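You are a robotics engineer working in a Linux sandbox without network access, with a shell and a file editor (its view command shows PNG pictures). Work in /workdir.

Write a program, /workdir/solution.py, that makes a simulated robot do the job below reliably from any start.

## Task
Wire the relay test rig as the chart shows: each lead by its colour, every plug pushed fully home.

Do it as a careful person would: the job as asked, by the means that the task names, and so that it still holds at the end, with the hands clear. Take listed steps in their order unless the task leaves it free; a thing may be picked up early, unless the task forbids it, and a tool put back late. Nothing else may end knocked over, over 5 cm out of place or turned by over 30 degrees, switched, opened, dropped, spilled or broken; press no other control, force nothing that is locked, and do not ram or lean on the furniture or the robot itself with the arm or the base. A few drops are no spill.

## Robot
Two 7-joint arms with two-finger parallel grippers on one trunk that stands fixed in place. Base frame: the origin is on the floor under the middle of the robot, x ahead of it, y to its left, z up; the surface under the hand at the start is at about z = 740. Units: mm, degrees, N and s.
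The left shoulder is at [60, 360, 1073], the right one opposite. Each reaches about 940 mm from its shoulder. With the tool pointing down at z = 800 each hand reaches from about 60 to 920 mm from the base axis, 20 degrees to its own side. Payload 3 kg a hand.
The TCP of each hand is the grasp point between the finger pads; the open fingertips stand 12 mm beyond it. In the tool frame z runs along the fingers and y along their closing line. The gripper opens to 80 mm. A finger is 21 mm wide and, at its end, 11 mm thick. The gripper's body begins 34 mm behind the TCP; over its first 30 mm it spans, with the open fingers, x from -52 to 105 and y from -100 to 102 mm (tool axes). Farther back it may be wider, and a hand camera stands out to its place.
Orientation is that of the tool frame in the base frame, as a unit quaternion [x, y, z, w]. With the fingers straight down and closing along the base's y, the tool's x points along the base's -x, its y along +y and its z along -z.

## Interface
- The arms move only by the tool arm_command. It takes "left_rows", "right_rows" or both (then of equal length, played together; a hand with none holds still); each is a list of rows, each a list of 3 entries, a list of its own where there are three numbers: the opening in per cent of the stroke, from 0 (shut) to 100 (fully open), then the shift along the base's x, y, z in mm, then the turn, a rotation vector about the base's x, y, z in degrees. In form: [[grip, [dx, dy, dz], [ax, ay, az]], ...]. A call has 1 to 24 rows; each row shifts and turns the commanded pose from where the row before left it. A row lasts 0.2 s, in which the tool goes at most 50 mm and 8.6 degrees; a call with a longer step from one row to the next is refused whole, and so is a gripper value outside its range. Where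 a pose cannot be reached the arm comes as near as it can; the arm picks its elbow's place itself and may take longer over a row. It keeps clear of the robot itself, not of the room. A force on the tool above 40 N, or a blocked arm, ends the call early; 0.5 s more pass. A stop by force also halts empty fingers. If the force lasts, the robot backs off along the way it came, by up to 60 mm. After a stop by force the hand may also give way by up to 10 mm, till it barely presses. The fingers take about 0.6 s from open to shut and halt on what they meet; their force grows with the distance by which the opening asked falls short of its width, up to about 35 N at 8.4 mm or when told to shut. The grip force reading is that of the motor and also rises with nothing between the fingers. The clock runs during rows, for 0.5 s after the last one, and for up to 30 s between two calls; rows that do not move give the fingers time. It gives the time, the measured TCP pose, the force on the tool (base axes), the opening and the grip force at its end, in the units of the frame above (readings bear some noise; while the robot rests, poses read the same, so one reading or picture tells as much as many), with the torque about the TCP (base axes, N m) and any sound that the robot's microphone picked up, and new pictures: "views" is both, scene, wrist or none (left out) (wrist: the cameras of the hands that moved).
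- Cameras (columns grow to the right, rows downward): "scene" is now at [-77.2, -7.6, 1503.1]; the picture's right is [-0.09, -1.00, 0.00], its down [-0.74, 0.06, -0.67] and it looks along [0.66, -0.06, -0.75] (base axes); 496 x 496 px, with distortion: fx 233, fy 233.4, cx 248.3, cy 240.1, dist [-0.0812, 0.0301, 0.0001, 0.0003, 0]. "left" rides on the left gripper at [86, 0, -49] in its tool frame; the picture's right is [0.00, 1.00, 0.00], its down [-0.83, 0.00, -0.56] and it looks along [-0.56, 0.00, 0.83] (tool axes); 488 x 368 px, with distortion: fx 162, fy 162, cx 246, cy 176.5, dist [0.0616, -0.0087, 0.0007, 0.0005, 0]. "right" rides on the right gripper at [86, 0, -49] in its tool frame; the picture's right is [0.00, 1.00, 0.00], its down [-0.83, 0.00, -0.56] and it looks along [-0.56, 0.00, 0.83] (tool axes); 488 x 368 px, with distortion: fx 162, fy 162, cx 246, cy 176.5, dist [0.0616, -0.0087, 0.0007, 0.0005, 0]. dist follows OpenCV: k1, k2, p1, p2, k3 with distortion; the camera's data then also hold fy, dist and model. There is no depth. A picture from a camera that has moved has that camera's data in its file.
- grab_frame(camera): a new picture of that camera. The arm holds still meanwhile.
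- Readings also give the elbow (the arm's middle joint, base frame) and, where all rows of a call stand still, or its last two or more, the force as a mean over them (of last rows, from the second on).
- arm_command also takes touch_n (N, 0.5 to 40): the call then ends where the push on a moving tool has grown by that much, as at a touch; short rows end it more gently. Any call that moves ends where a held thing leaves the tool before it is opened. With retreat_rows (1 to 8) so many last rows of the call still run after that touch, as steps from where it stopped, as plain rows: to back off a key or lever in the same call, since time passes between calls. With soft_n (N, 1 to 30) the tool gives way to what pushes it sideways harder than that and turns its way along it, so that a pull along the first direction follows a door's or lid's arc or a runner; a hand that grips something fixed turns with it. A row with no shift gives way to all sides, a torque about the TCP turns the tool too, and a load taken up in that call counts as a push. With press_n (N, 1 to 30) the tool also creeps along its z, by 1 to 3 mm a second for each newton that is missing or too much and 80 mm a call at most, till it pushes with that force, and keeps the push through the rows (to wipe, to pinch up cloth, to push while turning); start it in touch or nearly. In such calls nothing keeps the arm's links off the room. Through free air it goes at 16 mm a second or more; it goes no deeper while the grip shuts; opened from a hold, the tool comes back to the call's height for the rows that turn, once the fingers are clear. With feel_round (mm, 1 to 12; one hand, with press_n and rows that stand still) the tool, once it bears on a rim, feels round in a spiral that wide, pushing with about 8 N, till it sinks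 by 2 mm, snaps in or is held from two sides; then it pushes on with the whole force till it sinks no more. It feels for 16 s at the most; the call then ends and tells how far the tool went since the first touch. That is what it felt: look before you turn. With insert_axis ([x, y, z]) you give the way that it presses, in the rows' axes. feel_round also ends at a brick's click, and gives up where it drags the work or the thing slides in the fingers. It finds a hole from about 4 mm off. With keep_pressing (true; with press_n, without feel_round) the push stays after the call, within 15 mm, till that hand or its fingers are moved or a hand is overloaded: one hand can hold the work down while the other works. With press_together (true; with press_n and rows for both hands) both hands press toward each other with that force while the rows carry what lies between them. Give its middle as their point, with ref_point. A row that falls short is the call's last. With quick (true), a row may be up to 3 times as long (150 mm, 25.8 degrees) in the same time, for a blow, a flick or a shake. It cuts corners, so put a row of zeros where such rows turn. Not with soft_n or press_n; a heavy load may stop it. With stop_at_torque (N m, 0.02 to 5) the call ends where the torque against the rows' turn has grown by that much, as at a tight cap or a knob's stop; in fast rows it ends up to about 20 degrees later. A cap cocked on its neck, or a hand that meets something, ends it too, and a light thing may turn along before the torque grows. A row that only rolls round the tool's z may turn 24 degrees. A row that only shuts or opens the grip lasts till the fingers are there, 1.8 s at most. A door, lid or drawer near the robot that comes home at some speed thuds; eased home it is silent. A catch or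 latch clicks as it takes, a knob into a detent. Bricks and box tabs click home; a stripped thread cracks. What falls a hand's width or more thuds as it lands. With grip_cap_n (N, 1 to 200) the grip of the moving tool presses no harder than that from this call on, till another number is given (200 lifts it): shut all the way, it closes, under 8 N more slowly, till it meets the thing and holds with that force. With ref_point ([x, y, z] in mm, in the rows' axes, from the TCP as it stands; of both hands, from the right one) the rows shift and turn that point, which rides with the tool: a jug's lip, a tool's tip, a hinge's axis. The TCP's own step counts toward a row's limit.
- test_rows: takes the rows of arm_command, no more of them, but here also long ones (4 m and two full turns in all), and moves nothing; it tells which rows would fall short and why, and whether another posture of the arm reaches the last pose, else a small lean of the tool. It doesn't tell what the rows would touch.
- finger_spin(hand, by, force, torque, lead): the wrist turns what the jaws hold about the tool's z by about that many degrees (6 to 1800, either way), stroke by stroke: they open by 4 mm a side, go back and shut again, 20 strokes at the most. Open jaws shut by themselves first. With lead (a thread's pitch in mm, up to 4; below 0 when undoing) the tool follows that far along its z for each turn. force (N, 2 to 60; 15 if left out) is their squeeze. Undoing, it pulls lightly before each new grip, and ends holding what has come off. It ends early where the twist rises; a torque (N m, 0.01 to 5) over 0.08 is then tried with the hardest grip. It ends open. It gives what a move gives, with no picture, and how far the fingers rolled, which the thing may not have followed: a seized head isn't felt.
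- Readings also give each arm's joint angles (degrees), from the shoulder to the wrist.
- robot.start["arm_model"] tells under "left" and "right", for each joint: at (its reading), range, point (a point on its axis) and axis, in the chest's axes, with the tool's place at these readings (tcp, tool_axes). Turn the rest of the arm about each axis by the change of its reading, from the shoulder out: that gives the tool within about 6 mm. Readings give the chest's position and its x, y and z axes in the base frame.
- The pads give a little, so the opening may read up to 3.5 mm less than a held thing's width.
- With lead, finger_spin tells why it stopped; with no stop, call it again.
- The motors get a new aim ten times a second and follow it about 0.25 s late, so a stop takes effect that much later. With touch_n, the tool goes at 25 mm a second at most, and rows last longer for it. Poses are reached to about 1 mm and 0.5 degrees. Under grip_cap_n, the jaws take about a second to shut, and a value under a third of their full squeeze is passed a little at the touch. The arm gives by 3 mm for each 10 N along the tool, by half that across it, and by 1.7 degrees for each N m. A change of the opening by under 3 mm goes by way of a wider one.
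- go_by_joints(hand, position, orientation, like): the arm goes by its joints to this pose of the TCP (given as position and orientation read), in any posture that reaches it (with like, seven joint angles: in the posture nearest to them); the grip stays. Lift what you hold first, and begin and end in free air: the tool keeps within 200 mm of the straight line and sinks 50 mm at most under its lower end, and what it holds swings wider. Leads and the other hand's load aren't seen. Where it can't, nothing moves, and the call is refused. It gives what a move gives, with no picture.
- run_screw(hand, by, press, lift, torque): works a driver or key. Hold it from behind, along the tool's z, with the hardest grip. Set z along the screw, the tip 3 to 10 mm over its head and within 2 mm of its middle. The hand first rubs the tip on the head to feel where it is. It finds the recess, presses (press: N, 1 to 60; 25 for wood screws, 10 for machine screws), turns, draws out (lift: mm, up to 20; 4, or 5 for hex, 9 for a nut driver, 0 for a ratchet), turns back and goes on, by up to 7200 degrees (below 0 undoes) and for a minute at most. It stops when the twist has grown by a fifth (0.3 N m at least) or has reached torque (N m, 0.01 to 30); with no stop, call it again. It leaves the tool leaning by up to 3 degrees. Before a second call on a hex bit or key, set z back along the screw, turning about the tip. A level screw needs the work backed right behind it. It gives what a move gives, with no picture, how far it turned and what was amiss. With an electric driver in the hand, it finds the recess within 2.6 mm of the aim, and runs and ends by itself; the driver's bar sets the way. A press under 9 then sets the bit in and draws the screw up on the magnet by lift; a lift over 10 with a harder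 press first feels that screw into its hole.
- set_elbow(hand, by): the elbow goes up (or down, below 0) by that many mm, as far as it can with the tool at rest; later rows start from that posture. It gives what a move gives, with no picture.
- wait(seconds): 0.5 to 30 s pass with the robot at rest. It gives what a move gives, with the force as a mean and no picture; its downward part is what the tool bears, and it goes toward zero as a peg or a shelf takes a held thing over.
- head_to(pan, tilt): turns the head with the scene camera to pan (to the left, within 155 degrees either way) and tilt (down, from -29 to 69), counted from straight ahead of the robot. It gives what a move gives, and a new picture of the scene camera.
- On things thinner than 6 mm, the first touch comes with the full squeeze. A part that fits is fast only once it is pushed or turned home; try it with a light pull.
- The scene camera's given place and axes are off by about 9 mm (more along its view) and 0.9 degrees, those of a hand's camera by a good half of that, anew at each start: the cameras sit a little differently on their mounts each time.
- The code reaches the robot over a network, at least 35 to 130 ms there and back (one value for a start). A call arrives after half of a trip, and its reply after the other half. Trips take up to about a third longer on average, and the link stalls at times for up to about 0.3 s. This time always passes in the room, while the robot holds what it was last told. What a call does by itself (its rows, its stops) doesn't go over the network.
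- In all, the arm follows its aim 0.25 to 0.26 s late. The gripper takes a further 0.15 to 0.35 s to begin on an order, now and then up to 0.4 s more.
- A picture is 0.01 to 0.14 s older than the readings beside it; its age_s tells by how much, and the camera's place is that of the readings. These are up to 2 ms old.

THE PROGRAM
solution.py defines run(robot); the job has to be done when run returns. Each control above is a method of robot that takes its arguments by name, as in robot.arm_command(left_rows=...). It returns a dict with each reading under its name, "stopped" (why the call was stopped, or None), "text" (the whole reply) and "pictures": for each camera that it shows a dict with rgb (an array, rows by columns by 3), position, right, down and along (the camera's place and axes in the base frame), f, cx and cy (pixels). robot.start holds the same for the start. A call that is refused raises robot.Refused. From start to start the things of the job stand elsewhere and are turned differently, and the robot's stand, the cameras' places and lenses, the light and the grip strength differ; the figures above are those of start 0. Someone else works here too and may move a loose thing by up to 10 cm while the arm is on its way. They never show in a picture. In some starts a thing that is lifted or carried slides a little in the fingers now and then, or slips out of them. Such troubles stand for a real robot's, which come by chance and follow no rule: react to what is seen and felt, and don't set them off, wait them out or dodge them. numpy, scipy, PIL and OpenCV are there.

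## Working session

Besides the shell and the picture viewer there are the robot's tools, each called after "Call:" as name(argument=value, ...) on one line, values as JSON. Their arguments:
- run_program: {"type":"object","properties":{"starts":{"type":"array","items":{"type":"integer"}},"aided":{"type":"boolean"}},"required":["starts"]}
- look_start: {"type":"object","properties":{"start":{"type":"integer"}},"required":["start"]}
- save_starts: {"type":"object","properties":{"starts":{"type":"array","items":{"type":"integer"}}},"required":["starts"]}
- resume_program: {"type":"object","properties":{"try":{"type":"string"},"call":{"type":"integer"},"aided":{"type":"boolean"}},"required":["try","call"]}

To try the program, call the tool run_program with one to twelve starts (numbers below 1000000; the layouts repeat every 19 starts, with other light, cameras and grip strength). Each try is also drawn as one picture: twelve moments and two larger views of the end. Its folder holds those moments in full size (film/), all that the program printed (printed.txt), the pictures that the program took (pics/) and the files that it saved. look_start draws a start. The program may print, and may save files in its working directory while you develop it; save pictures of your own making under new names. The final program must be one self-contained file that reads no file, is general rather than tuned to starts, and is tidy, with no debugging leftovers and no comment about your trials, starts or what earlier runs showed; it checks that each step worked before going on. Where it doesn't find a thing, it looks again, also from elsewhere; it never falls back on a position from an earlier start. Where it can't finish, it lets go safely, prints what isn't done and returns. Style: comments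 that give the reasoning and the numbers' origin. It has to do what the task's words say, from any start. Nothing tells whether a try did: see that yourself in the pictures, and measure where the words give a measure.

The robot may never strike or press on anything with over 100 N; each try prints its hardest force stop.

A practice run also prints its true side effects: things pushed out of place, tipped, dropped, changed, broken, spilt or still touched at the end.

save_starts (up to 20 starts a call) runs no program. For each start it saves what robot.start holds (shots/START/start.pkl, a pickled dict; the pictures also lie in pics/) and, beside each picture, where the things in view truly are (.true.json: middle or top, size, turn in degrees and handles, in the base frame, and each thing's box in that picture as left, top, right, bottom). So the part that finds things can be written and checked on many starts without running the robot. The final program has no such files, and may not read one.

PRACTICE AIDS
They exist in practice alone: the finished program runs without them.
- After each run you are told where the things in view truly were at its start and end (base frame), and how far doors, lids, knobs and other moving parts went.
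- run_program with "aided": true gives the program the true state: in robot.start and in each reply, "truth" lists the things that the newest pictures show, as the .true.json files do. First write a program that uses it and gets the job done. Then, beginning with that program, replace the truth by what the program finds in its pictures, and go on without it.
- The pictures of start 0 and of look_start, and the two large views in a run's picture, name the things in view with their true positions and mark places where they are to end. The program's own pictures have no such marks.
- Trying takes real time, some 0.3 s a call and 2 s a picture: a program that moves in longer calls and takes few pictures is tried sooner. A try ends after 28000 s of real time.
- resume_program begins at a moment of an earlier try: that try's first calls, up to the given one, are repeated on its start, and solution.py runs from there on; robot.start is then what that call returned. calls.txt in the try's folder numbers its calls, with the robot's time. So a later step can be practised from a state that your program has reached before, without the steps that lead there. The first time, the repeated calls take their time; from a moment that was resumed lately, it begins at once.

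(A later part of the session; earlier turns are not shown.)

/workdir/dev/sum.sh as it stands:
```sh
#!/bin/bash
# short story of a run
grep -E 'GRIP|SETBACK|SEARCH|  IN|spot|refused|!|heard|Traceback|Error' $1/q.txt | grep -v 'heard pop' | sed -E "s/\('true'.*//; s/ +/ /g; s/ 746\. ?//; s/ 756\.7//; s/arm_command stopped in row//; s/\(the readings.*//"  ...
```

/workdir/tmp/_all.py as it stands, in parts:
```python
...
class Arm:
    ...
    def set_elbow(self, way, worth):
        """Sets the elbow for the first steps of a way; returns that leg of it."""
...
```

Call:
run_program(starts=[0,14,7,2,18,16,10,8], aided=true)

```text
start 0: the program ran to its end; ended at 2627 s after 1796 calls; force stops 0; side effects: none; picture: runs/025_start0/film.png
truly, at the start (base frame, mm): red test lead middle [428.0, 120.0, 744.0]; red banana plug middle [442.0, 355.0, 746.0], turned -1.0 degrees; red banana plug middle [369.0, -106.0, 746.0], turned -29.0 degrees; blue test lead middle [420.0, 104.0, 743.0]; blue banana plug middle [389.0, 334.0, 746.0], turned 8.0 degrees; blue banana plug middle [411.0, -130.0, 746.0], turned 175.0 degrees; green test lead middle [440.0, -40.0, 742.0]; green banana plug middle [456.0, 196.0, 746.0], turned -159.0 degrees; green banana plug middle [423.0, -277.0, 746.0], turned 144.0 degrees; yellow test lead middle [490.0, 22.0, 742.0]; yellow banana plug middle [490.0, 259.0, 746.0], turned -153.0 degrees; yellow banana plug middle [489.0, -215.0, 746.0], turned 130.0 degrees; black test lead middle [522.0, 90.0, 742.0]; black banana plug middle [521.0, 327.0, 746.0], turned -20.0 degrees; black banana plug middle [524.0, -147.0, 746.0], turned 13.0 degrees; bench supply middle [673.0, 270.0, 802.0], turned -92.0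 degrees
truly, at the end (base frame, mm): red test lead middle [459.0, 169.0, 764.0]; red banana plug middle [598.0, 98.0, 792.0], turned -109.0 degrees; red banana plug middle [568.0, 228.0, 792.0], turned -94.0 degrees; blue test lead middle [449.0, -113.0, 765.0]; blue banana plug middle [587.0, -61.0, 792.0], turned 91.0 degrees; blue banana plug middle [556.0, -191.0, 792.0], turned 78.0 degrees; green test lead middle [467.0, 228.0, 763.0]; green banana plug middle [601.0, 138.0, 792.0], turned -94.0 degrees; green banana plug middle [570.0, 318.0, 792.0], turned 98.0 degrees; yellow test lead middle [455.0, -109.0, 762.0]; yellow banana plug middle [590.0, -21.0, 792.0], turned 87.0 degrees; yellow banana plug middle [550.0, -236.0, 792.0], turned -98.0 degrees; black test lead middle [466.0, 167.0, 772.0]; black banana plug middle [570.0, 273.0, 792.0], turned -91.0 degrees; black banana plug middle [595.0, 59.0, 792.0], turned 86.0 degrees; bench supply middle [673.0, 270.0, 802.0], turned -92.0 degrees
The rig is wired as the chart shows.

start 14: the program ran to its end; ended at 3054 s after 1667 calls; force stops 0; side effects: none; picture: runs/025_start14/film.png
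truly, at the start (base frame, mm): red test lead middle [578.0, -70.0, 743.0]; red banana plug middle [539.0, 159.0, 747.0], turned 117.0 degrees; red banana plug middle [578.0, -306.0, 746.0], turned 13.0 degrees; blue test lead middle [586.0, 155.0, 743.0]; blue banana plug middle [588.0, 390.0, 746.0], turned -151.0 degrees; blue banana plug middle [646.0, -65.0, 747.0], turned -56.0 degrees; green test lead middle [619.0, -9.0, 742.0]; green banana plug middle [628.0, 229.0, 746.0], turned -159.0 degrees; green banana plug middle [609.0, -245.0, 746.0], turned 133.0 degrees; yellow test lead middle [660.0, -9.0, 742.0]; yellow banana plug middle [673.0, 227.0, 746.0], turned -154.0 degrees; yellow banana plug middle [647.0, -246.0, 746.0], turned 104.0 degrees; black test lead middle [729.0, 69.0, 742.0]; black banana plug middle [723.0, 306.0, 746.0], turned -19.0 degrees; black banana plug middle [737.0, -167.0, 746.0], turned 15.0 degrees; milliohm meter middle [890.0, -221.0, 802.0], turned -90.0 degrees
truly, at the end (base frame, mm): red test lead middle [716.0, 528.0, 743.0]; red banana plug middle [945.0, 549.0, 747.0], turned 3.0 degrees; red banana plug middle [563.0, 400.0, 746.0], turned 166.0 degrees; blue test lead middle [733.0, -558.0, 744.0]; blue banana plug middle [951.0, -534.0, 759.0], turned 92.0 degrees; blue banana plug middle [562.0, -436.0, 746.0], turned 140.0 degrees; green test lead middle [743.0, 466.0, 746.0]; green banana plug middle [917.0, 592.0, 746.0], turned 113.0 degrees; green banana plug middle [598.0, 522.0, 751.0], turned 28.0 degrees; yellow test lead middle [733.0, -494.0, 743.0]; yellow banana plug middle [598.0, -346.0, 746.0], turned -169.0 degrees; yellow banana plug middle [952.0, -547.0, 746.0], turned 68.0 degrees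; black test lead middle [630.0, 140.0, 764.0]; black banana plug middle [742.0, 256.0, 792.0], turned 54.0 degrees; black banana plug middle [745.0, 42.0, 792.0], turned 97.0 degrees
Not done: green plug not home in supply EARTH; green plug not home in jig EARTH; red plug not home in supply PLUS; red plug not home in jig A1; yellow plug not home in jig COM; yellow plug not home in meter HI; blue plug not home in jig NO; blue plug not home in meter LO

start 7: the program ran to its end; ended at 1260 s after 787 calls; force stops 0; side effects: none; picture: runs/025_start7/film.png
truly, at the start (base frame, mm): red test lead middle [345.0, -87.0, 742.0]; red banana plug middle [347.0, 150.0, 746.0], turned -155.0 degrees; red banana plug middle [344.0, -324.0, 746.0], turned 33.0 degrees; blue test lead middle [405.0, -53.0, 742.0]; blue banana plug middle [432.0, 182.0, 746.0], turned -37.0 degrees; blue banana plug middle [383.0, -289.0, 746.0], turned 36.0 degrees; green test lead middle [453.0, -220.0, 743.0]; green banana plug middle [477.0, 14.0, 749.0], turned -18.0 degrees; green banana plug middle [469.0, -456.0, 746.0], turned 10.0 degrees; yellow test lead middle [499.0, -143.0, 743.0]; yellow banana plug middle [458.0, 89.0, 746.0], turned -168.0 degrees; yellow banana plug middle [561.0, -371.0, 746.0], turned 180.0 degrees; black test lead middle [492.0, -57.0, 742.0]; black banana plug middle [472.0, 179.0, 746.0], turned 14.0 degrees; black banana plug middle [515.0, -293.0, 746.0], turned 12.0 degrees; bench supply middle [688.0, 115.0, 802.0], turned -80.0 degrees
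truly, at the end (base frame, mm): red test lead middle [483.0, -24.0, 763.0]; red banana plug middle [595.0, 52.0, 792.0], turned 100.0 degrees; red banana plug middle [619.0, -62.0, 792.0], turned -97.0 degrees; blue test lead middle [476.0, -273.0, 764.0]; blue banana plug middle [604.0, -221.0, 792.0], turned -96.0 degrees; blue banana plug middle [589.0, -367.0, 792.0], turned -96.0 degrees; green test lead middle [479.0, 41.0, 765.0]; green banana plug middle [579.0, 140.0, 792.0], turned 100.0 degrees; green banana plug middle [623.0, -22.0, 792.0], turned -96.0 degrees; yellow test lead middle [483.0, -288.0, 762.0]; yellow banana plug middle [585.0, -412.0, 792.0], turned -96.0 degrees; yellow banana plug middle [607.0, -181.0, 792.0], turned 85.0 degrees; black test lead middle [482.0, -17.0, 765.0]; black banana plug middle [587.0, 96.0, 792.0], turned 100.0 degrees; black banana plug middle [615.0, -102.0, 792.0], turned 87.0 degrees; milliohm meter middle [692.0, -377.0, 802.0], turned -96.0 degrees
The rig is wired as the chart shows.

start 2: the program ran to its end; ended at 1836 s after 1099 calls; force stops 0; side effects: none; picture: runs/025_start2/film.png
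truly, at the start (base frame, mm): red test lead middle [562.0, -75.0, 746.0]; red banana plug middle [509.0, 157.0, 746.0], turned -171.0 degrees; red banana plug middle [610.0, -306.0, 746.0], turned -170.0 degrees; blue test lead middle [451.0, 84.0, 742.0]; blue banana plug middle [475.0, 319.0, 746.0], turned -18.0 degrees; blue banana plug middle [430.0, -153.0, 746.0], turned 27.0 degrees; green test lead middle [508.0, 61.0, 742.0]; green banana plug middle [542.0, 296.0, 746.0], turned 178.0 degrees; green banana plug middle [474.0, -173.0, 746.0], turned 131.0 degrees; yellow test lead middle [584.0, -64.0, 744.0]; yellow banana plug middle [557.0, 164.0, 746.0], turned 170.0 degrees; yellow banana plug middle [569.0, -299.0, 746.0], turned -175.0 degrees; black test lead middle [597.0, 89.0, 742.0]; black banana plug middle [597.0, 325.0, 746.0], turned -17.0 degrees; black banana plug middle [599.0, -148.0, 746.0], turned 26.0 degrees; milliohm meter middle [774.0, -203.0, 802.0], turned -86.0 degrees
truly, at the end (base frame, mm): red test lead middle [692.0, 581.0, 745.0]; red banana plug middle [919.0, 623.0, 746.0], turned 114.0 degrees; red banana plug middle [463.0, 623.0, 746.0], turned 73.0 degrees; blue test lead middle [532.0, -140.0, 763.0]; blue banana plug middle [636.0, -67.0, 792.0], turned 99.0 degrees; blue banana plug middle [671.0, -211.0, 792.0], turned -85.0 degrees; green test lead middle [541.0, 213.0, 765.0]; green banana plug middle [689.0, 299.0, 792.0], turned 93.0 degrees; green banana plug middle [637.0, 133.0, 792.0], turned 86.0 degrees; yellow test lead middle [543.0, -149.0, 762.0]; yellow banana plug middle [636.0, -27.0, 792.0], turned 94.0 degrees; yellow banana plug middle [675.0, -256.0, 792.0], turned -99.0 degrees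; black test lead middle [546.0, 159.0, 765.0]; black banana plug middle [637.0, 53.0, 792.0], turned 89.0 degrees; black banana plug middle [692.0, 254.0, 792.0], turned 94.0 degrees
Not done: red plug not home in supply PLUS; red plug not home in jig A1

start 18: the program ran to its end; ended at 2071 s after 1415 calls; force stops 1, the hardest at 40 N; side effects: none; picture: runs/025_start18/film.png
truly, at the start (base frame, mm): red test lead middle [366.0, 44.0, 742.0]; red banana plug middle [364.0, 281.0, 746.0], turned -155.0 degrees; red banana plug middle [367.0, -193.0, 746.0], turned 37.0 degrees; blue test lead middle [466.0, 168.0, 742.0]; blue banana plug middle [470.0, 405.0, 746.0], turned -13.0 degrees; blue banana plug middle [464.0, -69.0, 746.0], turned 15.0 degrees; green test lead middle [417.0, -52.0, 742.0]; green banana plug middle [459.0, 182.0, 746.0], turned -162.0 degrees; green banana plug middle [374.0, -284.0, 746.0], turned 138.0 degrees; yellow test lead middle [518.0, 157.0, 745.0]; yellow banana plug middle [550.0, 391.0, 746.0], turned -28.0 degrees; yellow banana plug middle [459.0, -71.0, 759.0], turned 9.0 degrees; black test lead middle [502.0, 49.0, 742.0]; black banana plug middle [486.0, 286.0, 746.0], turned -26.0 degrees; black banana plug middle [519.0, -187.0, 746.0], turned 25.0 degrees; bench supply middle [673.0, 256.0, 802.0], turned -93.0 degrees
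truly, at the end (base frame, mm): red test lead middle [702.0, 522.0, 743.0]; red banana plug middle [468.0, 490.0, 746.0], turned -67.0 degrees; blue test lead middle [703.0, -448.0, 743.0]; blue banana plug middle [471.0, -404.0, 746.0], turned 57.0 degrees; blue banana plug middle [933.0, -504.0, 747.0], turned -18.0 degrees; green test lead middle [710.0, 496.0, 743.0]; green banana plug middle [480.0, 443.0, 746.0], turned 80.0 degrees; yellow test lead middle [709.0, -487.0, 745.0]; yellow banana plug middle [483.0, -422.0, 746.0], turned 67.0 degrees; yellow banana plug middle [937.0, -545.0, 747.0], turned 78.0 degrees; black test lead middle [374.0, 96.0, 753.0]; black banana plug middle [415.0, 242.0, 746.0], turned -57.0 degrees; black banana plug middle [548.0, 39.0, 792.0], turned 90.0 degrees; bench supply middle [673.0, 256.0, 802.0], turned -93.0 degrees; milliohm meter middle [669.0, -252.0, 802.0], turned -117.0 degrees
Not done: green plug not home in supply EARTH; green plug not home in jig EARTH; black plug not home in supply MINUS; red plug not home in supply PLUS; red plug not home in jig A1; yellow plug not home in jig COM; yellow plug not home in meter HI; blue plug not home in jig NO; blue plug not home in meter LO

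start 16: the program ran to its end; ended at 2807 s after 1703 calls; force stops 0; side effects: none; picture: runs/025_start16/film.png
truly, at the start (base frame, mm): red test lead middle [285.0, -118.0, 742.0]; red banana plug middle [296.0, 119.0, 746.0], turned -157.0 degrees; red banana plug middle [274.0, -355.0, 746.0], turned 31.0 degrees; blue test lead middle [328.0, 35.0, 742.0]; blue banana plug middle [321.0, 272.0, 746.0], turned -11.0 degrees; blue banana plug middle [336.0, -202.0, 746.0], turned 35.0 degrees; green test lead middle [402.0, -95.0, 742.0]; green banana plug middle [392.0, 142.0, 746.0], turned -146.0 degrees; green banana plug middle [411.0, -331.0, 746.0], turned 145.0 degrees; yellow test lead middle [434.0, 32.0, 742.0]; yellow banana plug middle [428.0, 268.0, 746.0], turned -152.0 degrees; yellow banana plug middle [440.0, -205.0, 746.0], turned 131.0 degrees; black test lead middle [462.0, -91.0, 742.0]; black banana plug middle [474.0, 145.0, 746.0], turned -23.0 degrees; black banana plug middle [453.0, -328.0, 746.0], turned 11.0 degrees; milliohm meter middle [625.0, -266.0, 802.0], turned -95.0 degrees
truly, at the end (base frame, mm): red test lead middle [316.0, 71.0, 756.0]; red banana plug middle [346.0, 189.0, 747.0], turned -51.0 degrees; red banana plug middle [499.0, 33.0, 792.0], turned 96.0 degrees; blue test lead middle [668.0, -534.0, 743.0]; blue banana plug middle [438.0, -481.0, 746.0], turned 58.0 degrees; blue banana plug middle [898.0, -592.0, 747.0], turned -18.0 degrees; green test lead middle [674.0, 435.0, 743.0]; green banana plug middle [445.0, 374.0, 746.0], turned 47.0 degrees; yellow test lead middle [681.0, -500.0, 743.0]; yellow banana plug middle [450.0, -445.0, 746.0], turned -67.0 degrees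; yellow banana plug middle [911.0, -557.0, 746.0], turned -148.0 degrees; black test lead middle [673.0, 419.0, 745.0]; black banana plug middle [452.0, 337.0, 746.0], turned 0.0 degrees; milliohm meter middle [625.0, -266.0, 802.0], turned -95.0 degrees; burnt probe block middle [767.0, 720.0, 758.0], turned -78.0 degrees
Not done: green plug not home in supply EARTH; green plug not home in jig EARTH; black plug not home in supply MINUS; black plug not home in jig A2; red plug not home in supply PLUS; yellow plug not home in jig COM; yellow plug not home in meter HI; blue plug not home in jig NO; blue plug not home in meter LO

start 10: the program ran to its end; ended at 2312 s after 1552 calls; force stops 0; side effects: none; picture: runs/025_start10/film.png
truly, at the start (base frame, mm): red test lead middle [325.0, 125.0, 742.0]; red banana plug middle [323.0, 362.0, 746.0], turned -154.0 degrees; red banana plug middle [328.0, -112.0, 746.0], turned 34.0 degrees; blue test lead middle [388.0, 14.0, 742.0]; blue banana plug middle [379.0, 251.0, 746.0], turned -11.0 degrees; blue banana plug middle [400.0, -223.0, 746.0], turned 35.0 degrees; green test lead middle [479.0, -62.0, 743.0]; green banana plug middle [430.0, 169.0, 746.0], turned -169.0 degrees; green banana plug middle [549.0, -286.0, 746.0], turned -147.0 degrees; yellow test lead middle [517.0, -13.0, 742.0]; yellow banana plug middle [562.0, 219.0, 746.0], turned 72.0 degrees; yellow banana plug middle [486.0, -248.0, 746.0], turned 29.0 degrees; black test lead middle [549.0, 122.0, 742.0]; black banana plug middle [559.0, 358.0, 746.0], turned -30.0 degrees; black banana plug middle [527.0, -113.0, 746.0], turned -16.0 degrees; milliohm meter middle [665.0, -166.0, 802.0], turned -96.0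 degrees
truly, at the end (base frame, mm): red test lead middle [692.0, 576.0, 745.0]; red banana plug middle [455.0, 561.0, 746.0], turned -67.0 degrees; blue test lead middle [719.0, -418.0, 743.0]; blue banana plug middle [486.0, -385.0, 746.0], turned 78.0 degrees; blue banana plug middle [939.0, -495.0, 746.0], turned -31.0 degrees; green test lead middle [678.0, 577.0, 743.0]; green banana plug middle [448.0, 520.0, 746.0], turned 84.0 degrees; yellow test lead middle [694.0, -395.0, 743.0]; yellow banana plug middle [460.0, -360.0, 746.0], turned 26.0 degrees; yellow banana plug middle [924.0, -448.0, 747.0], turned -19.0 degrees; black test lead middle [409.0, 132.0, 752.0]; black banana plug middle [381.0, 295.0, 746.0], turned -134.0 degrees; black banana plug middle [600.0, 101.0, 792.0], turned 91.0 degrees; bench supply middle [689.0, 321.0, 802.0], turned -89.0 degrees
Not done: green plug not home in supply EARTH; green plug not home in jig EARTH; black plug not home in supply MINUS; red plug not home in supply PLUS; red plug not home in jig A1; yellow plug not home in jig COM; yellow plug not home in meter HI; blue plug not home in jig NO; blue plug not home in meter LO

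start 8: the program ran to its end; ended at 2435 s after 1718 calls; force stops 0; side effects: none; picture: runs/025_start8/film.png
truly, at the start (base frame, mm): red test lead middle [299.0, -111.0, 742.0]; red banana plug middle [282.0, 126.0, 746.0], turned -151.0 degrees; red banana plug middle [316.0, -347.0, 746.0], turned 38.0 degrees; blue test lead middle [337.0, -151.0, 742.0]; blue banana plug middle [326.0, 86.0, 746.0], turned -10.0 degrees; blue banana plug middle [350.0, -388.0, 746.0], turned 36.0 degrees; green test lead middle [387.0, -231.0, 742.0]; green banana plug middle [381.0, 6.0, 746.0], turned -147.0 degrees; green banana plug middle [392.0, -468.0, 746.0], turned 145.0 degrees; yellow test lead middle [438.0, -25.0, 742.0]; yellow banana plug middle [460.0, 211.0, 746.0], turned -159.0 degrees; yellow banana plug middle [414.0, -261.0, 746.0], turned 124.0 degrees; black test lead middle [489.0, -229.0, 742.0]; black banana plug middle [492.0, 7.0, 746.0], turned -21.0 degrees; black banana plug middle [489.0, -467.0, 746.0], turned 13.0 degrees; bench supply middle [630.0, 115.0, 802.0], turned -93.0 degrees
truly, at the end (base frame, mm): red test lead middle [413.0, 14.0, 764.0]; red banana plug middle [549.0, -54.0, 792.0], turned -95.0 degrees; red banana plug middle [525.0, 76.0, 792.0], turned 86.0 degrees; blue test lead middle [375.0, -316.0, 752.0]; blue banana plug middle [324.0, -526.0, 747.0], turned -104.0 degrees; blue banana plug middle [534.0, -213.0, 792.0], turned 87.0 degrees; green test lead middle [419.0, 67.0, 766.0]; green banana plug middle [530.0, 166.0, 792.0], turned 87.0 degrees; green banana plug middle [552.0, -14.0, 792.0], turned -95.0 degrees; yellow test lead middle [670.0, -622.0, 743.0];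 yellow banana plug middle [440.0, -567.0, 746.0], turned -91.0 degrees; yellow banana plug middle [898.0, -683.0, 747.0], turned -19.0 degrees; black test lead middle [679.0, 313.0, 743.0]; black banana plug middle [907.0, 373.0, 747.0], turned 16.0 degrees; black banana plug middle [452.0, 247.0, 746.0], turned -39.0 degrees; milliohm meter middle [619.0, -362.0, 802.0], turned -97.0 degrees
Not done: black plug not home in supply MINUS; black plug not home in jig A2; yellow plug not home in jig COM; yellow plug not home in meter HI; blue plug not home in meter LO
```

```bash
cd /workdir; for s in 0 7 2; do echo "== $s"; dev/sum.sh runs/025_start$s 90; done
```

```text
== 0

[43] 56 GRIP stow blue [ 411.8 -121.7] -99 right 0 0 jig 5
[91] 106 GRIP stow red [ 396.9 -139.7] 127 left 0 0 jig 1
[148] 272 GRIP stow green [455.5 187.6] 86 left 0 44 jig 0
[196] 350 GRIP fetch black [520.8 319.4] 91 left 70 44 jig 2
[234] 192 GRIP fetch yellow [ 489.6 -206.8] -94 right -70 44 jig 4
[272] 452 GRIP stow yellow [ 445.2 -185.1] -68 right 0 44 jig 4
[315] 410 GRIP stow black [382.5 169.2] 143 left 0 44 jig 2
[362] 540 GRIP plug yellow [ 488.3 -386.7] 169 right 0 44 jig 4 | IN True 
[409] 684 GRIP plug yellow [ 433.6 -332.7] -61 right 0 44 meter 2 | IN True 
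[442] 735 GRIP plug blue [ 488.2 -425.1] 165 right 0 44 jig 5 | IN True 
[488] 812 GRIP fetch blue [ 445. -360.3] -68 right 0 0 meter 1
[514] 846 GRIP plug blue [ 420.7 -337.8] -70 right 0 44 meter 1 | SETBACK
[535] 872 GRIP plug blue [ 420.6 -337.7] -70 right 0 44 meter 1 | SETBACK
[556] 902 GRIP fetch blue [ 420.6 -337.6] -70 right 0 0 meter 1 | ! set_elbow ['right hand out of reach, approached as far as the arm can: row 1'] | ! arm_command ["right hand out of reach, approached as far as the arm can: row 1 (ro
[592] 947 GRIP plug blue [ 388. -349.6] -78 right 0 44 meter 1 | IN True 
[625] 609 GRIP fetch green [436.2 443.4] -158 left 0 44 jig 0
[665] 1046 GRIP fetch green [422.7 423.6] -142 left 0 44 jig 0
[702] 1094 GRIP fetch green [452.3 405.2] -123 left 180 44 jig 0 | SETBACK
[740] 1140 GRIP fetch green [452.5 405.2] -123 left 180 0 jig 0 | SETBACK
[765] 1186 GRIP fetch green [452.4 405.3] -123 left 180 44 jig 0
[809] 1257 GRIP fetch green [415.7 424.3] -113 left 180 44 jig 0 | ! set_elbow ['left hand out of reach, approached as far as the arm can: row 1'] | SETBACK
[847] 1305 GRIP fetch green [415.6 424.2] -113 left 180 0 jig 0 | ! set_elbow ['left hand out of reach, approached as far as the arm can: row 1'] | ! arm_command ["left hand out of reach, approached as far as the arm can: row 1 (row
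[893] 1363 GRIP fetch green [364.5 437.1] -115 left 180 0 jig 0 | ! set_elbow ['left hand out of reach, approached as far as the arm can: row 1'] | ! set_elbow ['left hand out of reach, approached as far as the arm can: row 1'] | ! set_elbow ['left hand out of reach, approached as far as the arm can: row 1'] | ! set_elbow ['left hand out of reach, approached as far as the arm can: row 1'] | ! set_elbow ['left hand out of reach, approached as far as the arm can: row 1'] | ! set_elbow ['left hand out of reach, approached as far as the arm can: row 1'] | SETBACK
[959] 1452 GRIP plug green [776.2 536.3] 9 left 0 50 jig 0 | SETBACK
[984] 1487 GRIP plug green [775.9 536.3] 9 left 0 50 jig 0 | IN True 
[1034] 1577 GRIP fetch green [410.2 467.] 73 left -110 44 supply 0 | SETBACK
[1063] 1623 GRIP fetch green [410.4 467.2] 73 left -70 44 supply 0 | SETBACK
[1093] 1672 GRIP fetch green [410.3 467.1] 73 left 0 0 supply 0 | SETBACK
[1119] 1717 GRIP plug green [410.2 467.] 73 left 0 44 supply 0 | ! set_elbow ['left hand out of reach, approached as far as the arm can: row 1'] | SETBACK
[1155] 1767 GRIP fetch green [410.2 466.7] 73 left -110 44 supply 0
[1185] 1816 GRIP plug green [389.8 461.8] 84 left 0 44 supply 0 | ! set_elbow ['left hand out of reach, approached as far as the arm can: row 1'] | SETBACK
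[1219] 1852 GRIP plug green [390.2 462.] 84 left 0 44 supply 0 | ! set_elbow ['left hand out of reach, approached as far as the arm can: row 1'] | SETBACK
[1253] 1892 GRIP fetch green [389.9 461.9] 84 left 0 0 supply 0 | ! set_elbow ['left hand out of reach, approached as far as the arm can: row 1'] | ! set_elbow ['left hand out of reach, approached as far as the arm can: row 1'] | ! arm_command ["left hand out of reach, approached as far as the arm can: row 1 (ro
[1294] 1945 GRIP plug green [381.3 420.] 86 left 0 44 supply 0 | ! set_elbow ['left hand out of reach, approached as far as the arm can: row 1'] | SETBACK
[1326] 1982 GRIP plug green [381.2 420.1] 87 left 0 44 supply 0 | ! set_elbow ['left hand out of reach, approached as far as the arm can: row 1'] | ! set_elbow ['left hand out of reach, approached as far as the arm can: row 1'] | SETBACK
[1361] 2023 GRIP plug green [381.2 420.1] 86 left 0 44 supply 0 | ! set_elbow ['left hand out of reach, approached as far as the arm can: row 1'] | SETBACK
[1395] 2064 GRIP fetch green [381.2 420.2] 87 left 0 0 supply 0 | ! set_elbow ['left hand out of reach, approached as far as the arm can: row 1'] | ! set_elbow ['left hand out of reach, approached as far as the arm can: row 1'] | ! set_elbow ['left hand out of reach, approached as far as the arm can: row 1'] | SETBACK | ! set_elbow ['left hand out of reach, approached as far as the arm can: row 1'] | ! set_elbow ['left hand out of reach, approached as far as the arm can: row 1'] | ! set_elbow ['left hand out of reach, approached as far as the arm can: row 1'] | ! set_elbow ['left hand out of reach, approached as far as the arm can: row 1']
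[1462] 2138 GRIP plug green [381.3 421.5] 86 left 0 44 supply 0 | ! set_elbow ['left hand out of reach, approached as far as the arm can: row 1'] | ! set_elbow ['left hand out of reach, approached as far as the arm can: row 1'] | SETBACK
[1497] 2179 GRIP fetch green [381.6 421.6] 86 left -110 44 supply 0
[1525] 2223 GRIP plug green [414.4 388.3] 75 left 0 44 supply 0 | IN True 
[1559] 2266 GRIP plug red [484.6 492.2] -165 left 0 50 jig 1 | IN True 
[1607] 2348 GRIP plug red [451.4 366.9] 54 left 0 44 supply 2 | IN True 
[1646] 2402 GRIP plug black [445.5 452.3] -172 left 0 44 jig 2 | IN True 
[1693] 1001 GRIP fetch black [454.3 361.8] 72 right 70 44 supply 1
[1723] 2494 GRIP plug black [420.9 336.5] 71 left 0 44 supply 1 | IN True 
== 7

[43] 93 GRIP stow red [346.1 141.] 90 left 0 44 jig 1 | refused go_by_joints [ 419. -331. 970.] it found no way there; nothing moved
[89] 57 GRIP stow blue [ 383.4 -280.1] -96 right 0 44 jig 5
[141] 180 GRIP stow green [474.1 5.1] 74 left 0 0 jig 0 | refused go_by_joints [ 419. -331. 970.] it found no way there; nothing moved
[188] 268 GRIP stow yellow [457.3 78.3] 95 right 0 0 jig 4
[243] 343 GRIP stow black [471.8 172.8] 98 left 0 44 jig 2 | SETBACK | refused go_by_joints [ 419. -331. 970.] it found no way there; nothing moved
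[265] 453 GRIP fetch black [ 512.6 -281.1] -84 left -70 44 jig 2 | refused go_by_joints [ 419. -331. 970.] it found no way there; nothing moved
[294] 492 GRIP stow black [475.2 161.2] 88 left 0 44 jig 2
[334] 432 GRIP plug yellow [ 460.8 -558.1] 167 right 0 44 jig 4 | IN True 
[382] 650 GRIP plug yellow [ 450.1 -490.2] -72 right 0 44 meter 2 | IN True 
[414] 579 GRIP plug green [475.1 335.] -174 left 0 50 jig 0 | IN True 
[460] 774 GRIP plug green [436.5 277.1] 61 left 0 44 supply 0 | IN True 
[488] 815 GRIP plug red [497.4 416.2] 172 left 0 50 jig 1 | IN True 
[532] 888 GRIP plug red [451.5 274.6] 58 left 0 44 supply 2 | IN True 
[562] 700 GRIP plug blue [ 873.6 -696.6] -20 right 0 44 jig 5 | SETBACK
[589] 972 GRIP plug blue [ 428.6 -598.7] 165 right 0 44 jig 5 | IN True 
[639] 1052 GRIP plug blue [ 445.2 -540.4] -65 right 0 44 meter 1 | IN True 
[672] 940 GRIP plug black [491.8 269.9] -167 left 0 44 jig 2 | IN True 
[720] 1169 GRIP plug black [464.2 210.5] 53 left 0 50 supply 1 | IN True 
== 2

[43] 60 GRIP stow blue [ 431.3 -144.6] -95 right 0 44 jig 5
[89] 105 GRIP stow red [511.1 147.9] 99 left 0 0 jig 1
[137] 257 GRIP stow green [540.3 285.9] 82 left 0 44 jig 0
[180] 188 GRIP stow yellow [ 568.2 -291.1] -91 right 0 0 jig 4
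[228] 342 GRIP fetch black [ 598.9 -139.4] -90 left -70 44 jig 2
[264] 459 GRIP fetch black [ 542.4 -210.5] -69 left 0 44 jig 2
[295] 511 GRIP fetch black [ 520.1 -238.1] -59 left 0 44 jig 2
[325] 566 GRIP fetch black [ 509.8 -213.8] -71 left 0 44 jig 2
[356] 619 GRIP fetch black [ 487.6 -237.8] -59 left 0 44 jig 2
[387] 670 GRIP fetch black [ 531.1 -238.2] -57 left 0 44 jig 2
[418] 726 GRIP fetch black [ 554.5 -265.1] -49 left 0 44 jig 2
[450] 780 GRIP fetch black [ 519.1 -289.6] -45 left 0 44 jig 2
[482] 828 GRIP fetch black [ 486.5 -288.4] -60 left 0 44 jig 2
[513] 878 GRIP stow black [572.2 127.] 47 left 0 50 jig 2
[549] SEARCH ['red']
[586] SEARCH ['red']
[618] SEARCH ['red']
[656] SEARCH ['red']
[694] SEARCH ['red']
[726] SEARCH ['red']
[764] 1294 GRIP plug yellow [ 497.7 -413.5] 168 right 0 44 jig 4 | IN True 
[806] 1377 GRIP plug yellow [ 513.5 -334.7] -65 right 0 44 meter 2 | IN True 
[836] 1423 GRIP plug blue [ 482.8 -477.6] -179 right 0 44 jig 5 | IN True 
[878] 1494 GRIP plug blue [ 529.2 -407.7] -55 right 0 44 meter 1 | IN True 
[907] 1274 GRIP plug black [926.5 510.] 20 left 0 44 jig 2 | IN True 
[956] 1620 GRIP plug black [501.2 373.2] 69 left 0 50 supply 1 | IN True 
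[992] 1669 GRIP plug green [485.5 442.5] -161 left 0 44 jig 0 | IN True 
[1037] 1751 GRIP plug green [502.3 350.6] 18 left 0 44 supply 0 | IN True 
```

```bash
cd /workdir; cat > dev/sum.sh <<'EOF'
#!/bin/bash
# short story of a run
grep -E 'GRIP|SETBACK|SEARCH|  IN|spot|refused|!|heard|Traceback|Error' $1/q.txt | grep -v 'heard pop' | sed -E "s/\('true'.*//; s/ +/ /g; s/ 746\. ?//; s/ 756\.7//; s/arm_command stopped in row//; s/\(the readings.*//; s/! set_elbow.*out of reach.*/!E/; s/! arm_command.*out of reach.*/!R/; s/refused go_by_joints.*/!J/; s/\.[0-9]?([] ])/\1/g; s/SETBACK/SB/; s/ left / L /; s/ right / R /; s/\] [0-9]+ GRIP/] GRIP/" | cut -c1-${2:-110} | awk '{ if ($0 ~ /GRIP|SEARCH/) {sub(/GRIP /,""); printf "\n%s", $0} else {sub(/^\[[0-9]+\]/,""); printf "%s", $0} } END {print ""}'
EOF
for s in 14 18 16 10 8; do echo "== $s"; dev/sum.sh runs/025_start$s 90 | head -32; done
```

```text
== 14

[46] stow yellow [ 647 -237] -93 R 0 44 jig 4
[95] stow blue [636 -60] -60 R 0 0 jig 5
[135] stow green [626 220] 87 L 0 44 jig 0
[181] stow red [613 156] 91 L 0 44 jig 1
[227] fetch black [ 735 -159] -88 R -110 44 jig 2
[266] fetch black [ 612 -142] -65 L 0 44 jig 2
[302] fetch black [ 576 -142] -75 L 0 44 jig 2
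[338] plug black [ 589 -117] -59 L 0 50 jig 2 IN True 
[387] plug black [581 366] 77 L 0 44 supply 1 IN True 
[417] plug blue [ 581 -471] -138 R 0 44 jig 5 SB
[440] fetch red [561 467] -109 L 0 44 jig 1
[477] fetch red [598 470] -100 L 0 44 jig 1
[510] fetch red [562 455] -102 L 0 44 jig 1
[543] fetch red [587 432] -92 L 0 44 jig 1
[577] fetch red [554 431] -107 L 0 44 jig 1
[610] fetch red [587 405] -102 L 0 44 jig 1
[642] fetch red [566 380] -97 L 0 44 jig 1
[675] fetch red [587 406] -101 L 0 44 jig 1
[709] fetch red [553 405] -95 L 0 44 jig 1
[744] fetch yellow [ 528 -466] 128 R 0 44 jig 4
[780] fetch yellow [ 552 -443] 113 R 0 44 jig 4
[814] fetch yellow [ 565 -419] 127 R 0 0 jig 4
[848] fetch yellow [ 596 -401] 117 R 0 44 jig 4
[881] fetch yellow [ 564 -408] 105 R 0 44 jig 4
[915] fetch yellow [ 598 -404] 112 R 0 44 jig 4
[949] fetch yellow [ 566 -378] 106 R 0 44 jig 4
[983] fetch yellow [ 600 -379] 114 R 0 44 jig 4
[1017] fetch blue [ 578 -473] -140 R 0 0 jig 5
[1050] stow blue [ 617 -447] -115 R 0 0 jig 5
[1093] fetch yellow [ 563 -391] 113 R 0 0 jig 4
[1127] fetch red [588 420] -89 L 0 44 jig 1
== 18

[45] stow red [ 367 -184] -89 L 0 44 jig 1
[96] fetch green [ 375 -275] -101 L 0 0 jig 0
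[130] fetch yellow [463 -59] -111 R -70 44 jig 4 SB
[160] fetch green [ 397 -306] -90 L 0 44 jig 0
[199] fetch yellow [464 -61] -103 L -70 44 jig 4 !  2 (left hand): the force on the tool passed its limit at 40 N  SB
[230] fetch yellow [ 480 -103] -62 R -70 44 jig 4
[264] stow yellow [ 425 -102] -51 R 0 44 jig 4
[311] fetch black [ 518 -179] -87 L -70 44 jig 2
[346] stow blue [453 -73] -79 R 0 44 jig 5
[394] stow green [450 143] 75 L 0 44 jig 0
[442] plug black [ 446 -173] -53 L 0 44 jig 2 IN True 
[486] plug black [400 300] 42 L 0 44 supply 1 SB
[501] fetch black [400 300] 43 L 180 44 supply 1
[528] plug black [411 335] 57 L 0 44 supply 1 !E SB
[562] plug black [411 334] 57 L 0 44 supply 1 SB
[596] fetch black [411 334] 56 L 0 0 supply 1
[619] plug black [426 295] 46 L 0 44 supply 1 SB
[651] plug black [426 295] 46 L 0 44 supply 1 !E SB
[684] plug black [426 295] 46 L 0 44 supply 1 SB
[717] fetch black [427 295] 46 L 0 0 supply 1
[741] plug black [406 272] 46 L 0 44 supply 1 !E SB
[775] plug black [405 271] 47 L 0 44 supply 1 !E SB
[805] plug black [406 272] 46 L 0 44 supply 1 !E SB
[837] plug black [406 272] 46 L 0 44 supply 1 !E SB
[869] fetch black [406 272] 46 L 180 44 supply 1
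[897] plug black [370 244] 41 L 0 44 supply 1 SB
[912] plug black [371 244] 43 L 0 44 supply 1 SB
[929] plug black [371 243] 42 L 0 44 supply 1 SB
[948] plug black [371 243] 42 L 0 44 supply 1 SB
[968] plug black [371 243] 42 L 0 44 supply 1 SB
[985] fetch black [371 242] 40 L 180 44 supply 1
== 16

[46] stow blue [ 336 -194] -88 R 0 44 jig 5
[93] stow red [295 109] 87 L 0 44 jig 1
[140] stow green [392 133] 92 L 0 0 jig 0 SB
[161] fetch green [ 410 -322] -88 L 0 44 jig 0
[198] stow green [395 119] 86 L 0 50 jig 0
[241] fetch black [ 452 -320] -93 L -70 44 jig 2
[269] fetch yellow [ 439 -197] -89 R -70 44 jig 4
[319] stow yellow [ 346 -167] -125 R 0 0 jig 4
[366] fetch black [ 361 -306] -95 L 0 44 jig 2
[407] fetch black [ 322 -305] -90 L 0 44 jig 2
[443] fetch black [473 122] 64 L 70 50 jig 2
[476] stow black [411 47] 42 L 0 44 jig 2
[514] plug yellow [ 460 -448] 164 R 0 44 jig 4 SB
[541] plug red [441 494] 176 L 0 44 jig 1 SB
[588] plug red [399 12] 9 L 0 44 jig 1 SB
[631] plug red [397 20] 14 L 0 44 jig 1 SB
[652] fetch red [358 272] 11 L 180 0 jig 1 !E !E !E SB
[703] fetch red [357 273] 11 L 0 0 jig 1 !E !E SB
[732] fetch red [397 20] 15 L 180 0 jig 1
[765] plug red [394 -26] 15 L 0 44 jig 1 SB
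[807] plug red [420 37] 21 L 0 44 jig 1 SB
[848] plug red [422 34] 21 L 0 44 jig 1 SB
[893] plug red [387 48] 16 L 0 44 jig 1 SB
[934] plug red [434 -0] 14 L 0 44 jig 1 SB
[979] plug red [362 22] 18 L 0 44 jig 1 SB
[1022] plug red [361 -4] 13 L 0 44 jig 1 SB
[1064] plug red [407 77] 30 L 0 44 jig 1 SB
[1107] plug red [407 75] 33 L 0 44 jig 1 SB
[1156] plug red [349 59] 16 L 0 44 jig 1 SB
[1197] plug red [421 -41] 15 L 0 44 jig 1 SB
[1247] plug red [371 86] 21 L 0 44 jig 1 SB
== 10

[45] stow green [432 160] 104 L 0 44 jig 0
[92] stow blue [ 399 -214] -88 R 0 44 jig 5
[148] fetch yellow [ 487 -238] -96 R -70 44 jig 4
[184] stow yellow [ 402 -202] -95 R 0 44 jig 4
[233] stow red [323 353] 91 L 0 44 jig 1 !E !E SB
[268] stow red [ 328 -102] -90 L 0 0 jig 1
[313] fetch black [ 529 -105] -103 L -70 50 jig 2
[343] plug black [ 439 -104] -86 L 0 44 jig 2 SB
[411] plug black [511 105] 6 L 0 44 jig 2 IN True 
[453] plug black [405 358] 48 L 0 44 supply 1 SB
[468] fetch black [405 358] 48 L 180 44 supply 1
[496] plug black [418 390] 60 L 0 44 supply 1 SB !E
[533] plug black [418 390] 60 L 0 44 supply 1 !E SB
[565] fetch black [418 390] 59 L 0 0 supply 1
[590] plug black [434 415] 65 L 0 44 supply 1 SB
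[620] plug black [434 415] 66 L 0 44 supply 1 SB
[651] plug black [434 416] 66 L 0 44 supply 1 SB
[682] fetch black [434 415] 66 L 0 0 supply 1
[707] plug black [403 426] 81 L 0 44 supply 1 !E SB
[733] plug black [403 427] 81 L 0 44 supply 1 !E SB
[760] plug black [403 426] 81 L 0 44 supply 1 !E SB
[789] plug black [403 426] 81 L 0 44 supply 1 !E SB
[816] fetch black [403 427] 81 L 0 0 supply 1 !E !E !E !E !E
[859] plug black [381 391] 80 L 0 44 supply 1 !E SB
[890] plug black [381 392] 81 L 0 44 supply 1 !E SB
[919] plug black [381 391] 80 L 0 44 supply 1 !E SB
[948] plug black [381 391] 80 L 0 44 supply 1 !E SB
[977] plug black [381 392] 80 L 0 44 supply 1 !E SB
[1006] fetch black [381 392] 80 L 0 0 supply 1 !E !E !E !E !E
[1057] plug black [379 327] 66 L 0 44 supply 1 !E !E !E SB
[1092] plug black [380 329] 66 L 0 44 supply 1 !E !E !E SB
== 8
 !E
[66] stow red [282 117] 94 L 0 44 jig 1 !J !J !J
[115] stow green [380 -3] 91 L 0 44 jig 0 !J !J !J
[161] stow yellow [ 414 -250] -95 R 0 44 jig 4
[217] stow blue [ 349 -376] -87 R 0 44 jig 5 !E !E !E SB
[253] stow blue [326 78] 93 R 0 0 jig 5
[307] fetch black [490 2] 90 L 70 44 jig 2 !J !J !J
[345] stow black [381 -1] 83 L 0 44 jig 2
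[380] plug green [457 300] -165 L 0 50 jig 0 IN True 
[423] plug green [418 268] 34 L 0 44 supply 0 !E SB !J !J !J
[468] plug green [418 268] 35 L 0 44 supply 0 !E SB !J !J !J
[513] fetch green [418 268] 34 L 180 44 supply 0
[540] plug green [411 237] 37 L 0 44 supply 0 SB !J !J !J
[574] plug green [411 237] 37 L 0 44 supply 0 SB !J !J !J
[608] fetch green [410 237] 38 L 0 0 supply 0 !E !E !E !E
[646] plug green [371 238] 48 L 0 44 supply 0 !E SB !J !J !J
[681] plug green [371 238] 48 L 0 44 supply 0 !E SB !J !J !J
[713] plug green [371 238] 48 L 0 44 supply 0 !E SB !J !J !J
[747] fetch green [371 238] 48 L 180 44 supply 0
[773] plug green [358 209] 50 L 0 44 supply 0 !E SB !J !J !J
[803] plug green [358 209] 49 L 0 44 supply 0 IN True 
[838] plug red [900 451] 21 L 0 50 jig 1 IN True 
[886] plug red [402 305] 75 L 0 44 supply 2 SB !J !J !J
[916] plug red [402 305] 75 L 0 44 supply 2 SB !J !J !J
[942] fetch red [402 305] 75 L 0 0 supply 2 SB !R !J !J !J
[997] plug red [391 299] 78 L 0 44 supply 2 IN True 
[1024] plug blue [ 909 -639] -15 R 0 44 jig 5 SB
[1085] plug blue [ 398 -545] -86 R 0 44 jig 5 heard thud SB
[1138] plug blue [ 409 -522] -79 R 0 44 jig 5 !E SB
[1168] plug blue [ 466 -145] 13 R 0 44 jig 5 IN True 
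[1220] plug blue [ 360 -562] -78 R 0 44 meter 1 SB
[1236] fetch blue [ 360 -561] -79 R 0 0 meter 1
```

```bash
cd /workdir; sed -n '/^\[496\]/,/^\[620\]/p' runs/025_start10/q.txt | cut -c1-230 | grep -v hidden; echo; sed -n '/^\[541\]/,/^\[652\]/p' runs/025_start16/q.txt | cut -c1-230 | grep -v 'hidden\|ranked'
```

```text
[496]   ranked [('bla', 390, 'l', 0, 44, 'p', 0.0, 0.0), ('bla', 390, 'l', 0, 50, 'p', 0.1, 0.1), ('bla', 390, 'l', 0, 44, 'f', 2.2, 2.2), ('bla', 390, 'l', 180, 44, 'f', 2.2, 2.2), ('bla', 390, 'l', 0, 50, 'f', 2.3, 2.3), ('bla',
[496]   way plug black [7.6] (array([489.9, 317.5, 835. ]), 14.943286822332992, 44.0)
[496] 845 GRIP plug black [418.6 390.5 746. ] 60 left 0 44 supply 1
[496]     jump [412.5 380.1 970. ] 94.57247837006105 [-96.7  70.4 103.8 153.6 -79.8  95.9 -32.1]
[504]     leg 2 0.07 [412.5 380.1 906. ] [-112.3   23.4  121.8  163.6  -84.1   62.7  -37. ]
[507]   sighted [(array([418.5, 390.7, 746. ]), 59, 1.23)] 0.0
[507]     leg 1 0.07 [412.5 380.1 890. ] [-125.3   15.7  132.2  165.2  -89.6   50.7  -36.7]
[512]     leg 2 -1.00 [412.4 380.3 857.2] [-121.8    4.8  128.9  163.4  -93.    43.3  -28.5]
[512]   SETBACK
[512]     leg 1 0.16 [412.4 380.3 857.2] [-121.8    4.8  128.9  163.4  -93.    43.3  -28.5]
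[514]     leg 1 0.07 [412.4 380.3 873.6] [-122.2   11.   128.9  164.6  -91.6   47.6  -32.9]
[518]     ! set_elbow  ['left hand out of reach, approached as far as the arm can: row 1']
[521]     jump [419.4 381.2 970. ] 90 [-164.8  -12.4  145.8  136.2   10.4   14.1 -176.8]
[533]   ranked [('bla', 391, 'l', 0, 44, 'p', 1.5, 1.5), ('bla', 391, 'l', 0, 50, 'p', 1.6, 1.6), ('bla', 391, 'l', 180, 44, 'f', 2.5, 2.5), ('bla', 391, 'l', 0, 0, 'f', 2.6, 2.6), ('bla', 391, 'l', 110, 44, 'f', 2.8, 2.8), ('bla'
[533]   way plug black [7.6] (array([489.9, 317.5, 835. ]), 14.943286822332992, 44.0)
[533] 885 GRIP plug black [418.9 390.8 746. ] 60 left 0 44 supply 1
[533]     jump [412.8 380.5 970. ] 94.50547112202378 [  0.4  37.5  65.7 114.1 -61.   67.1 -53.7]
[541]     leg 2 0.07 [412.8 380.5 906. ] [-112.9   23.3  122.4  163.5  -83.5   62.5  -37.7]
[544]   sighted [(array([418.3, 390.8, 746. ]), 59, 1.22)] 1.5
[544]     leg 1 0.06 [412.8 380.5 890. ] [-126.1   15.8  133.   165.3  -89.3   50.5  -37.5]
[547]     ! set_elbow  ['left hand out of reach, approached as far as the arm can: row 1']
[550]   sighted [(array([417.8, 389.5, 746. ]), 60, 1.21)] 1.5
[550]   way plug black [-10. -10.] None
[550]   SETBACK
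[550]     leg 4 -1.00 [412.1 380.5 791.7] [-123.4  -18.4  133.1  157.1  -99.8   28.6  -10.8]
[550]     jump [591.8 561.2 970. ] 30 [-123.4  -18.4  133.1  157.1  -99.8   28.6  -10.8]
[565]   ranked [('bla', 391, 'l', 180, 44, 'f', 2.8, 2.8), ('bla', 391, 'l', 0, 0, 'f', 3.0, 3.0), ('bla', 391, 'l', 0, 44, 'p', 3.0, 3.0), ('bla', 391, 'l', 110, 44, 'f', 3.1, 3.1), ('bla', 391, 'l', 0, 50, 'p', 3.1, 3.1), ('bla'
[565]   way fetch black [-10. -10. -10. -10. -10. -10. -10. -10. -10.] None
[565]   way fetch black [9.5] (array([445.7, 391.6, 755.7]), 44.999999999999986, 0.0)
[565] 924 GRIP fetch black [418.4 390.5 746. ] 59 left 0 0 supply 1
[568]   sighted [(array([418.7, 390.7, 746. ]), 60, 1.2)] 2.95
[571]   sighted [(array([420.9, 394.2, 746. ]), 59, 1.12)] 2.95
[571]   way fetch black [9.5] (array([434.7, 416.6, 755.7]), 45.0, 0.0)
[576]   down [0.1 0.6 0.4] [ 0.3 -0.1  0. ]
[577]   shut 13.0 33.9 [ 0.  -0.4 -0.2] [0.1 0.6 0.4]
[580]   carried True [-102.2   44.5   80.3  153.2  -72.5   46.6  -73.4] 13.0
[590]   ranked [('bla', 416, 'l', 0, 44, 'p', 0.0, 0.0), ('bla', 416, 'l', 0, 50, 'p', 0.1, 0.1), ('bla', 416, 'l', 0, 44, 'f', 3.2, 3.2), ('bla', 416, 'l', 180, 44, 'f', 3.2, 3.2), ('bla', 416, 'l', 0, 50, 'f', 3.3, 3.3), ('bla',
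[590]   way plug black [8.] (array([489.9, 317.5, 835. ]), 14.943286822332992, 44.0)
[590] 962 GRIP plug black [434.5 415.9 746. ] 65 left 0 44 supply 1
[601]   sighted [(array([434.4, 416.4, 746. ]), 66, 1.2)] 0.0
[605]   sighted [(array([433.8, 414.6, 746. ]), 66, 1.22)] 0.0
[605]   way plug black [-10. -10.] None
[605]   SETBACK
[605]     leg 4 -1.00 [429.5 405.4 791.7] [-115.8  -27.8  121.9  153.8  -92.3   19.4  -12.4]
[605]     jump [591.8 561.2 970. ] 30 [-115.8  -27.8  121.9  153.8  -92.3   19.4  -12.4]

[541]   way plug red [8.6] (array([403.5,  22.6, 835. ]), 6.129148994912377, 44.0)
[541] 935 GRIP plug red [441.2 494.7 746. ] 176 left 0 44 jig 1
[548]   sighted [(array([441.1, 492.8, 746. ]), 180, 1.22)] 0.18
[551]   sighted [(array([442. , 493.3, 746. ]), 180, 1.23)] 0.16
[551]   way plug red [8.7] (array([403.5,  22.6, 835. ]), 6.129148994912377, 44.0)
[554]   down [0.6 1.3 1. ] [-0.4  0.3 -0.4]
[555]   shut 13.2 22.7 [-0.1  0.  -0.4] [0.6 1.2 1. ]
[564]   carried True [ -31.5   78.1   79.3  147.6 -129.8   98.8  -56.3] 13.2
[565]   held 30.5 13.2 ('true', [424.0, 25.0, 822.0], array([ 30.5,  -0.8, -11.3]), 91)
[565]   way fetch red [10.] (array([386.2,  23.8, 756.7]), -7.105427357601002e-15, 44.0)
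[571]   SETBACK
[588]   way plug red [8.7] (array([403.5,  22.6, 835. ]), 6.129148994912377, 44.0)
[588] 1050 GRIP plug red [399.4  12.  746. ] 9 left 0 44 jig 1
[591]   sighted [(array([398.9,  12.2, 746. ]), 9, 1.19)] 0.03
[594]   sighted [(array([398.7,  12.2, 746. ]), 8, 1.19)] 0.01
[594]   way plug red [7.6] (array([403.5,  22.6, 835. ]), 6.129148994912377, 44.0)
[597]   down [ 0.2 -0.4  0.1] [ 0.4  0.2 -0.2]
[598]   shut 12.7 22.9 [-0.3 -0.6 -0.4] [ 0.2 -0.4  0.1]
[607]   carried True [ -29.4   68.3   78.7  146.6 -123.7   91.5  -52. ] 12.9
[608]   held 29.0 12.9 ('true', [423.0, 26.0, 826.0], array([ 28.7,   0.3, -10. ]), 90)
[608]   way fetch red [10.] (array([386.2,  23.8, 756.7]), -7.105427357601002e-15, 44.0)
[614]   SETBACK
[631]   way plug red [8.7] (array([403.5,  22.6, 835. ]), 6.129148994912377, 44.0)
[631] 1122 GRIP plug red [397.3  20.1 746. ] 14 left 0 44 jig 1
[634]   sighted [(array([397.2,  20.2, 746. ]), 14, 1.19)] 1.55
[637]   sighted [] None
[637]   SETBACK
```

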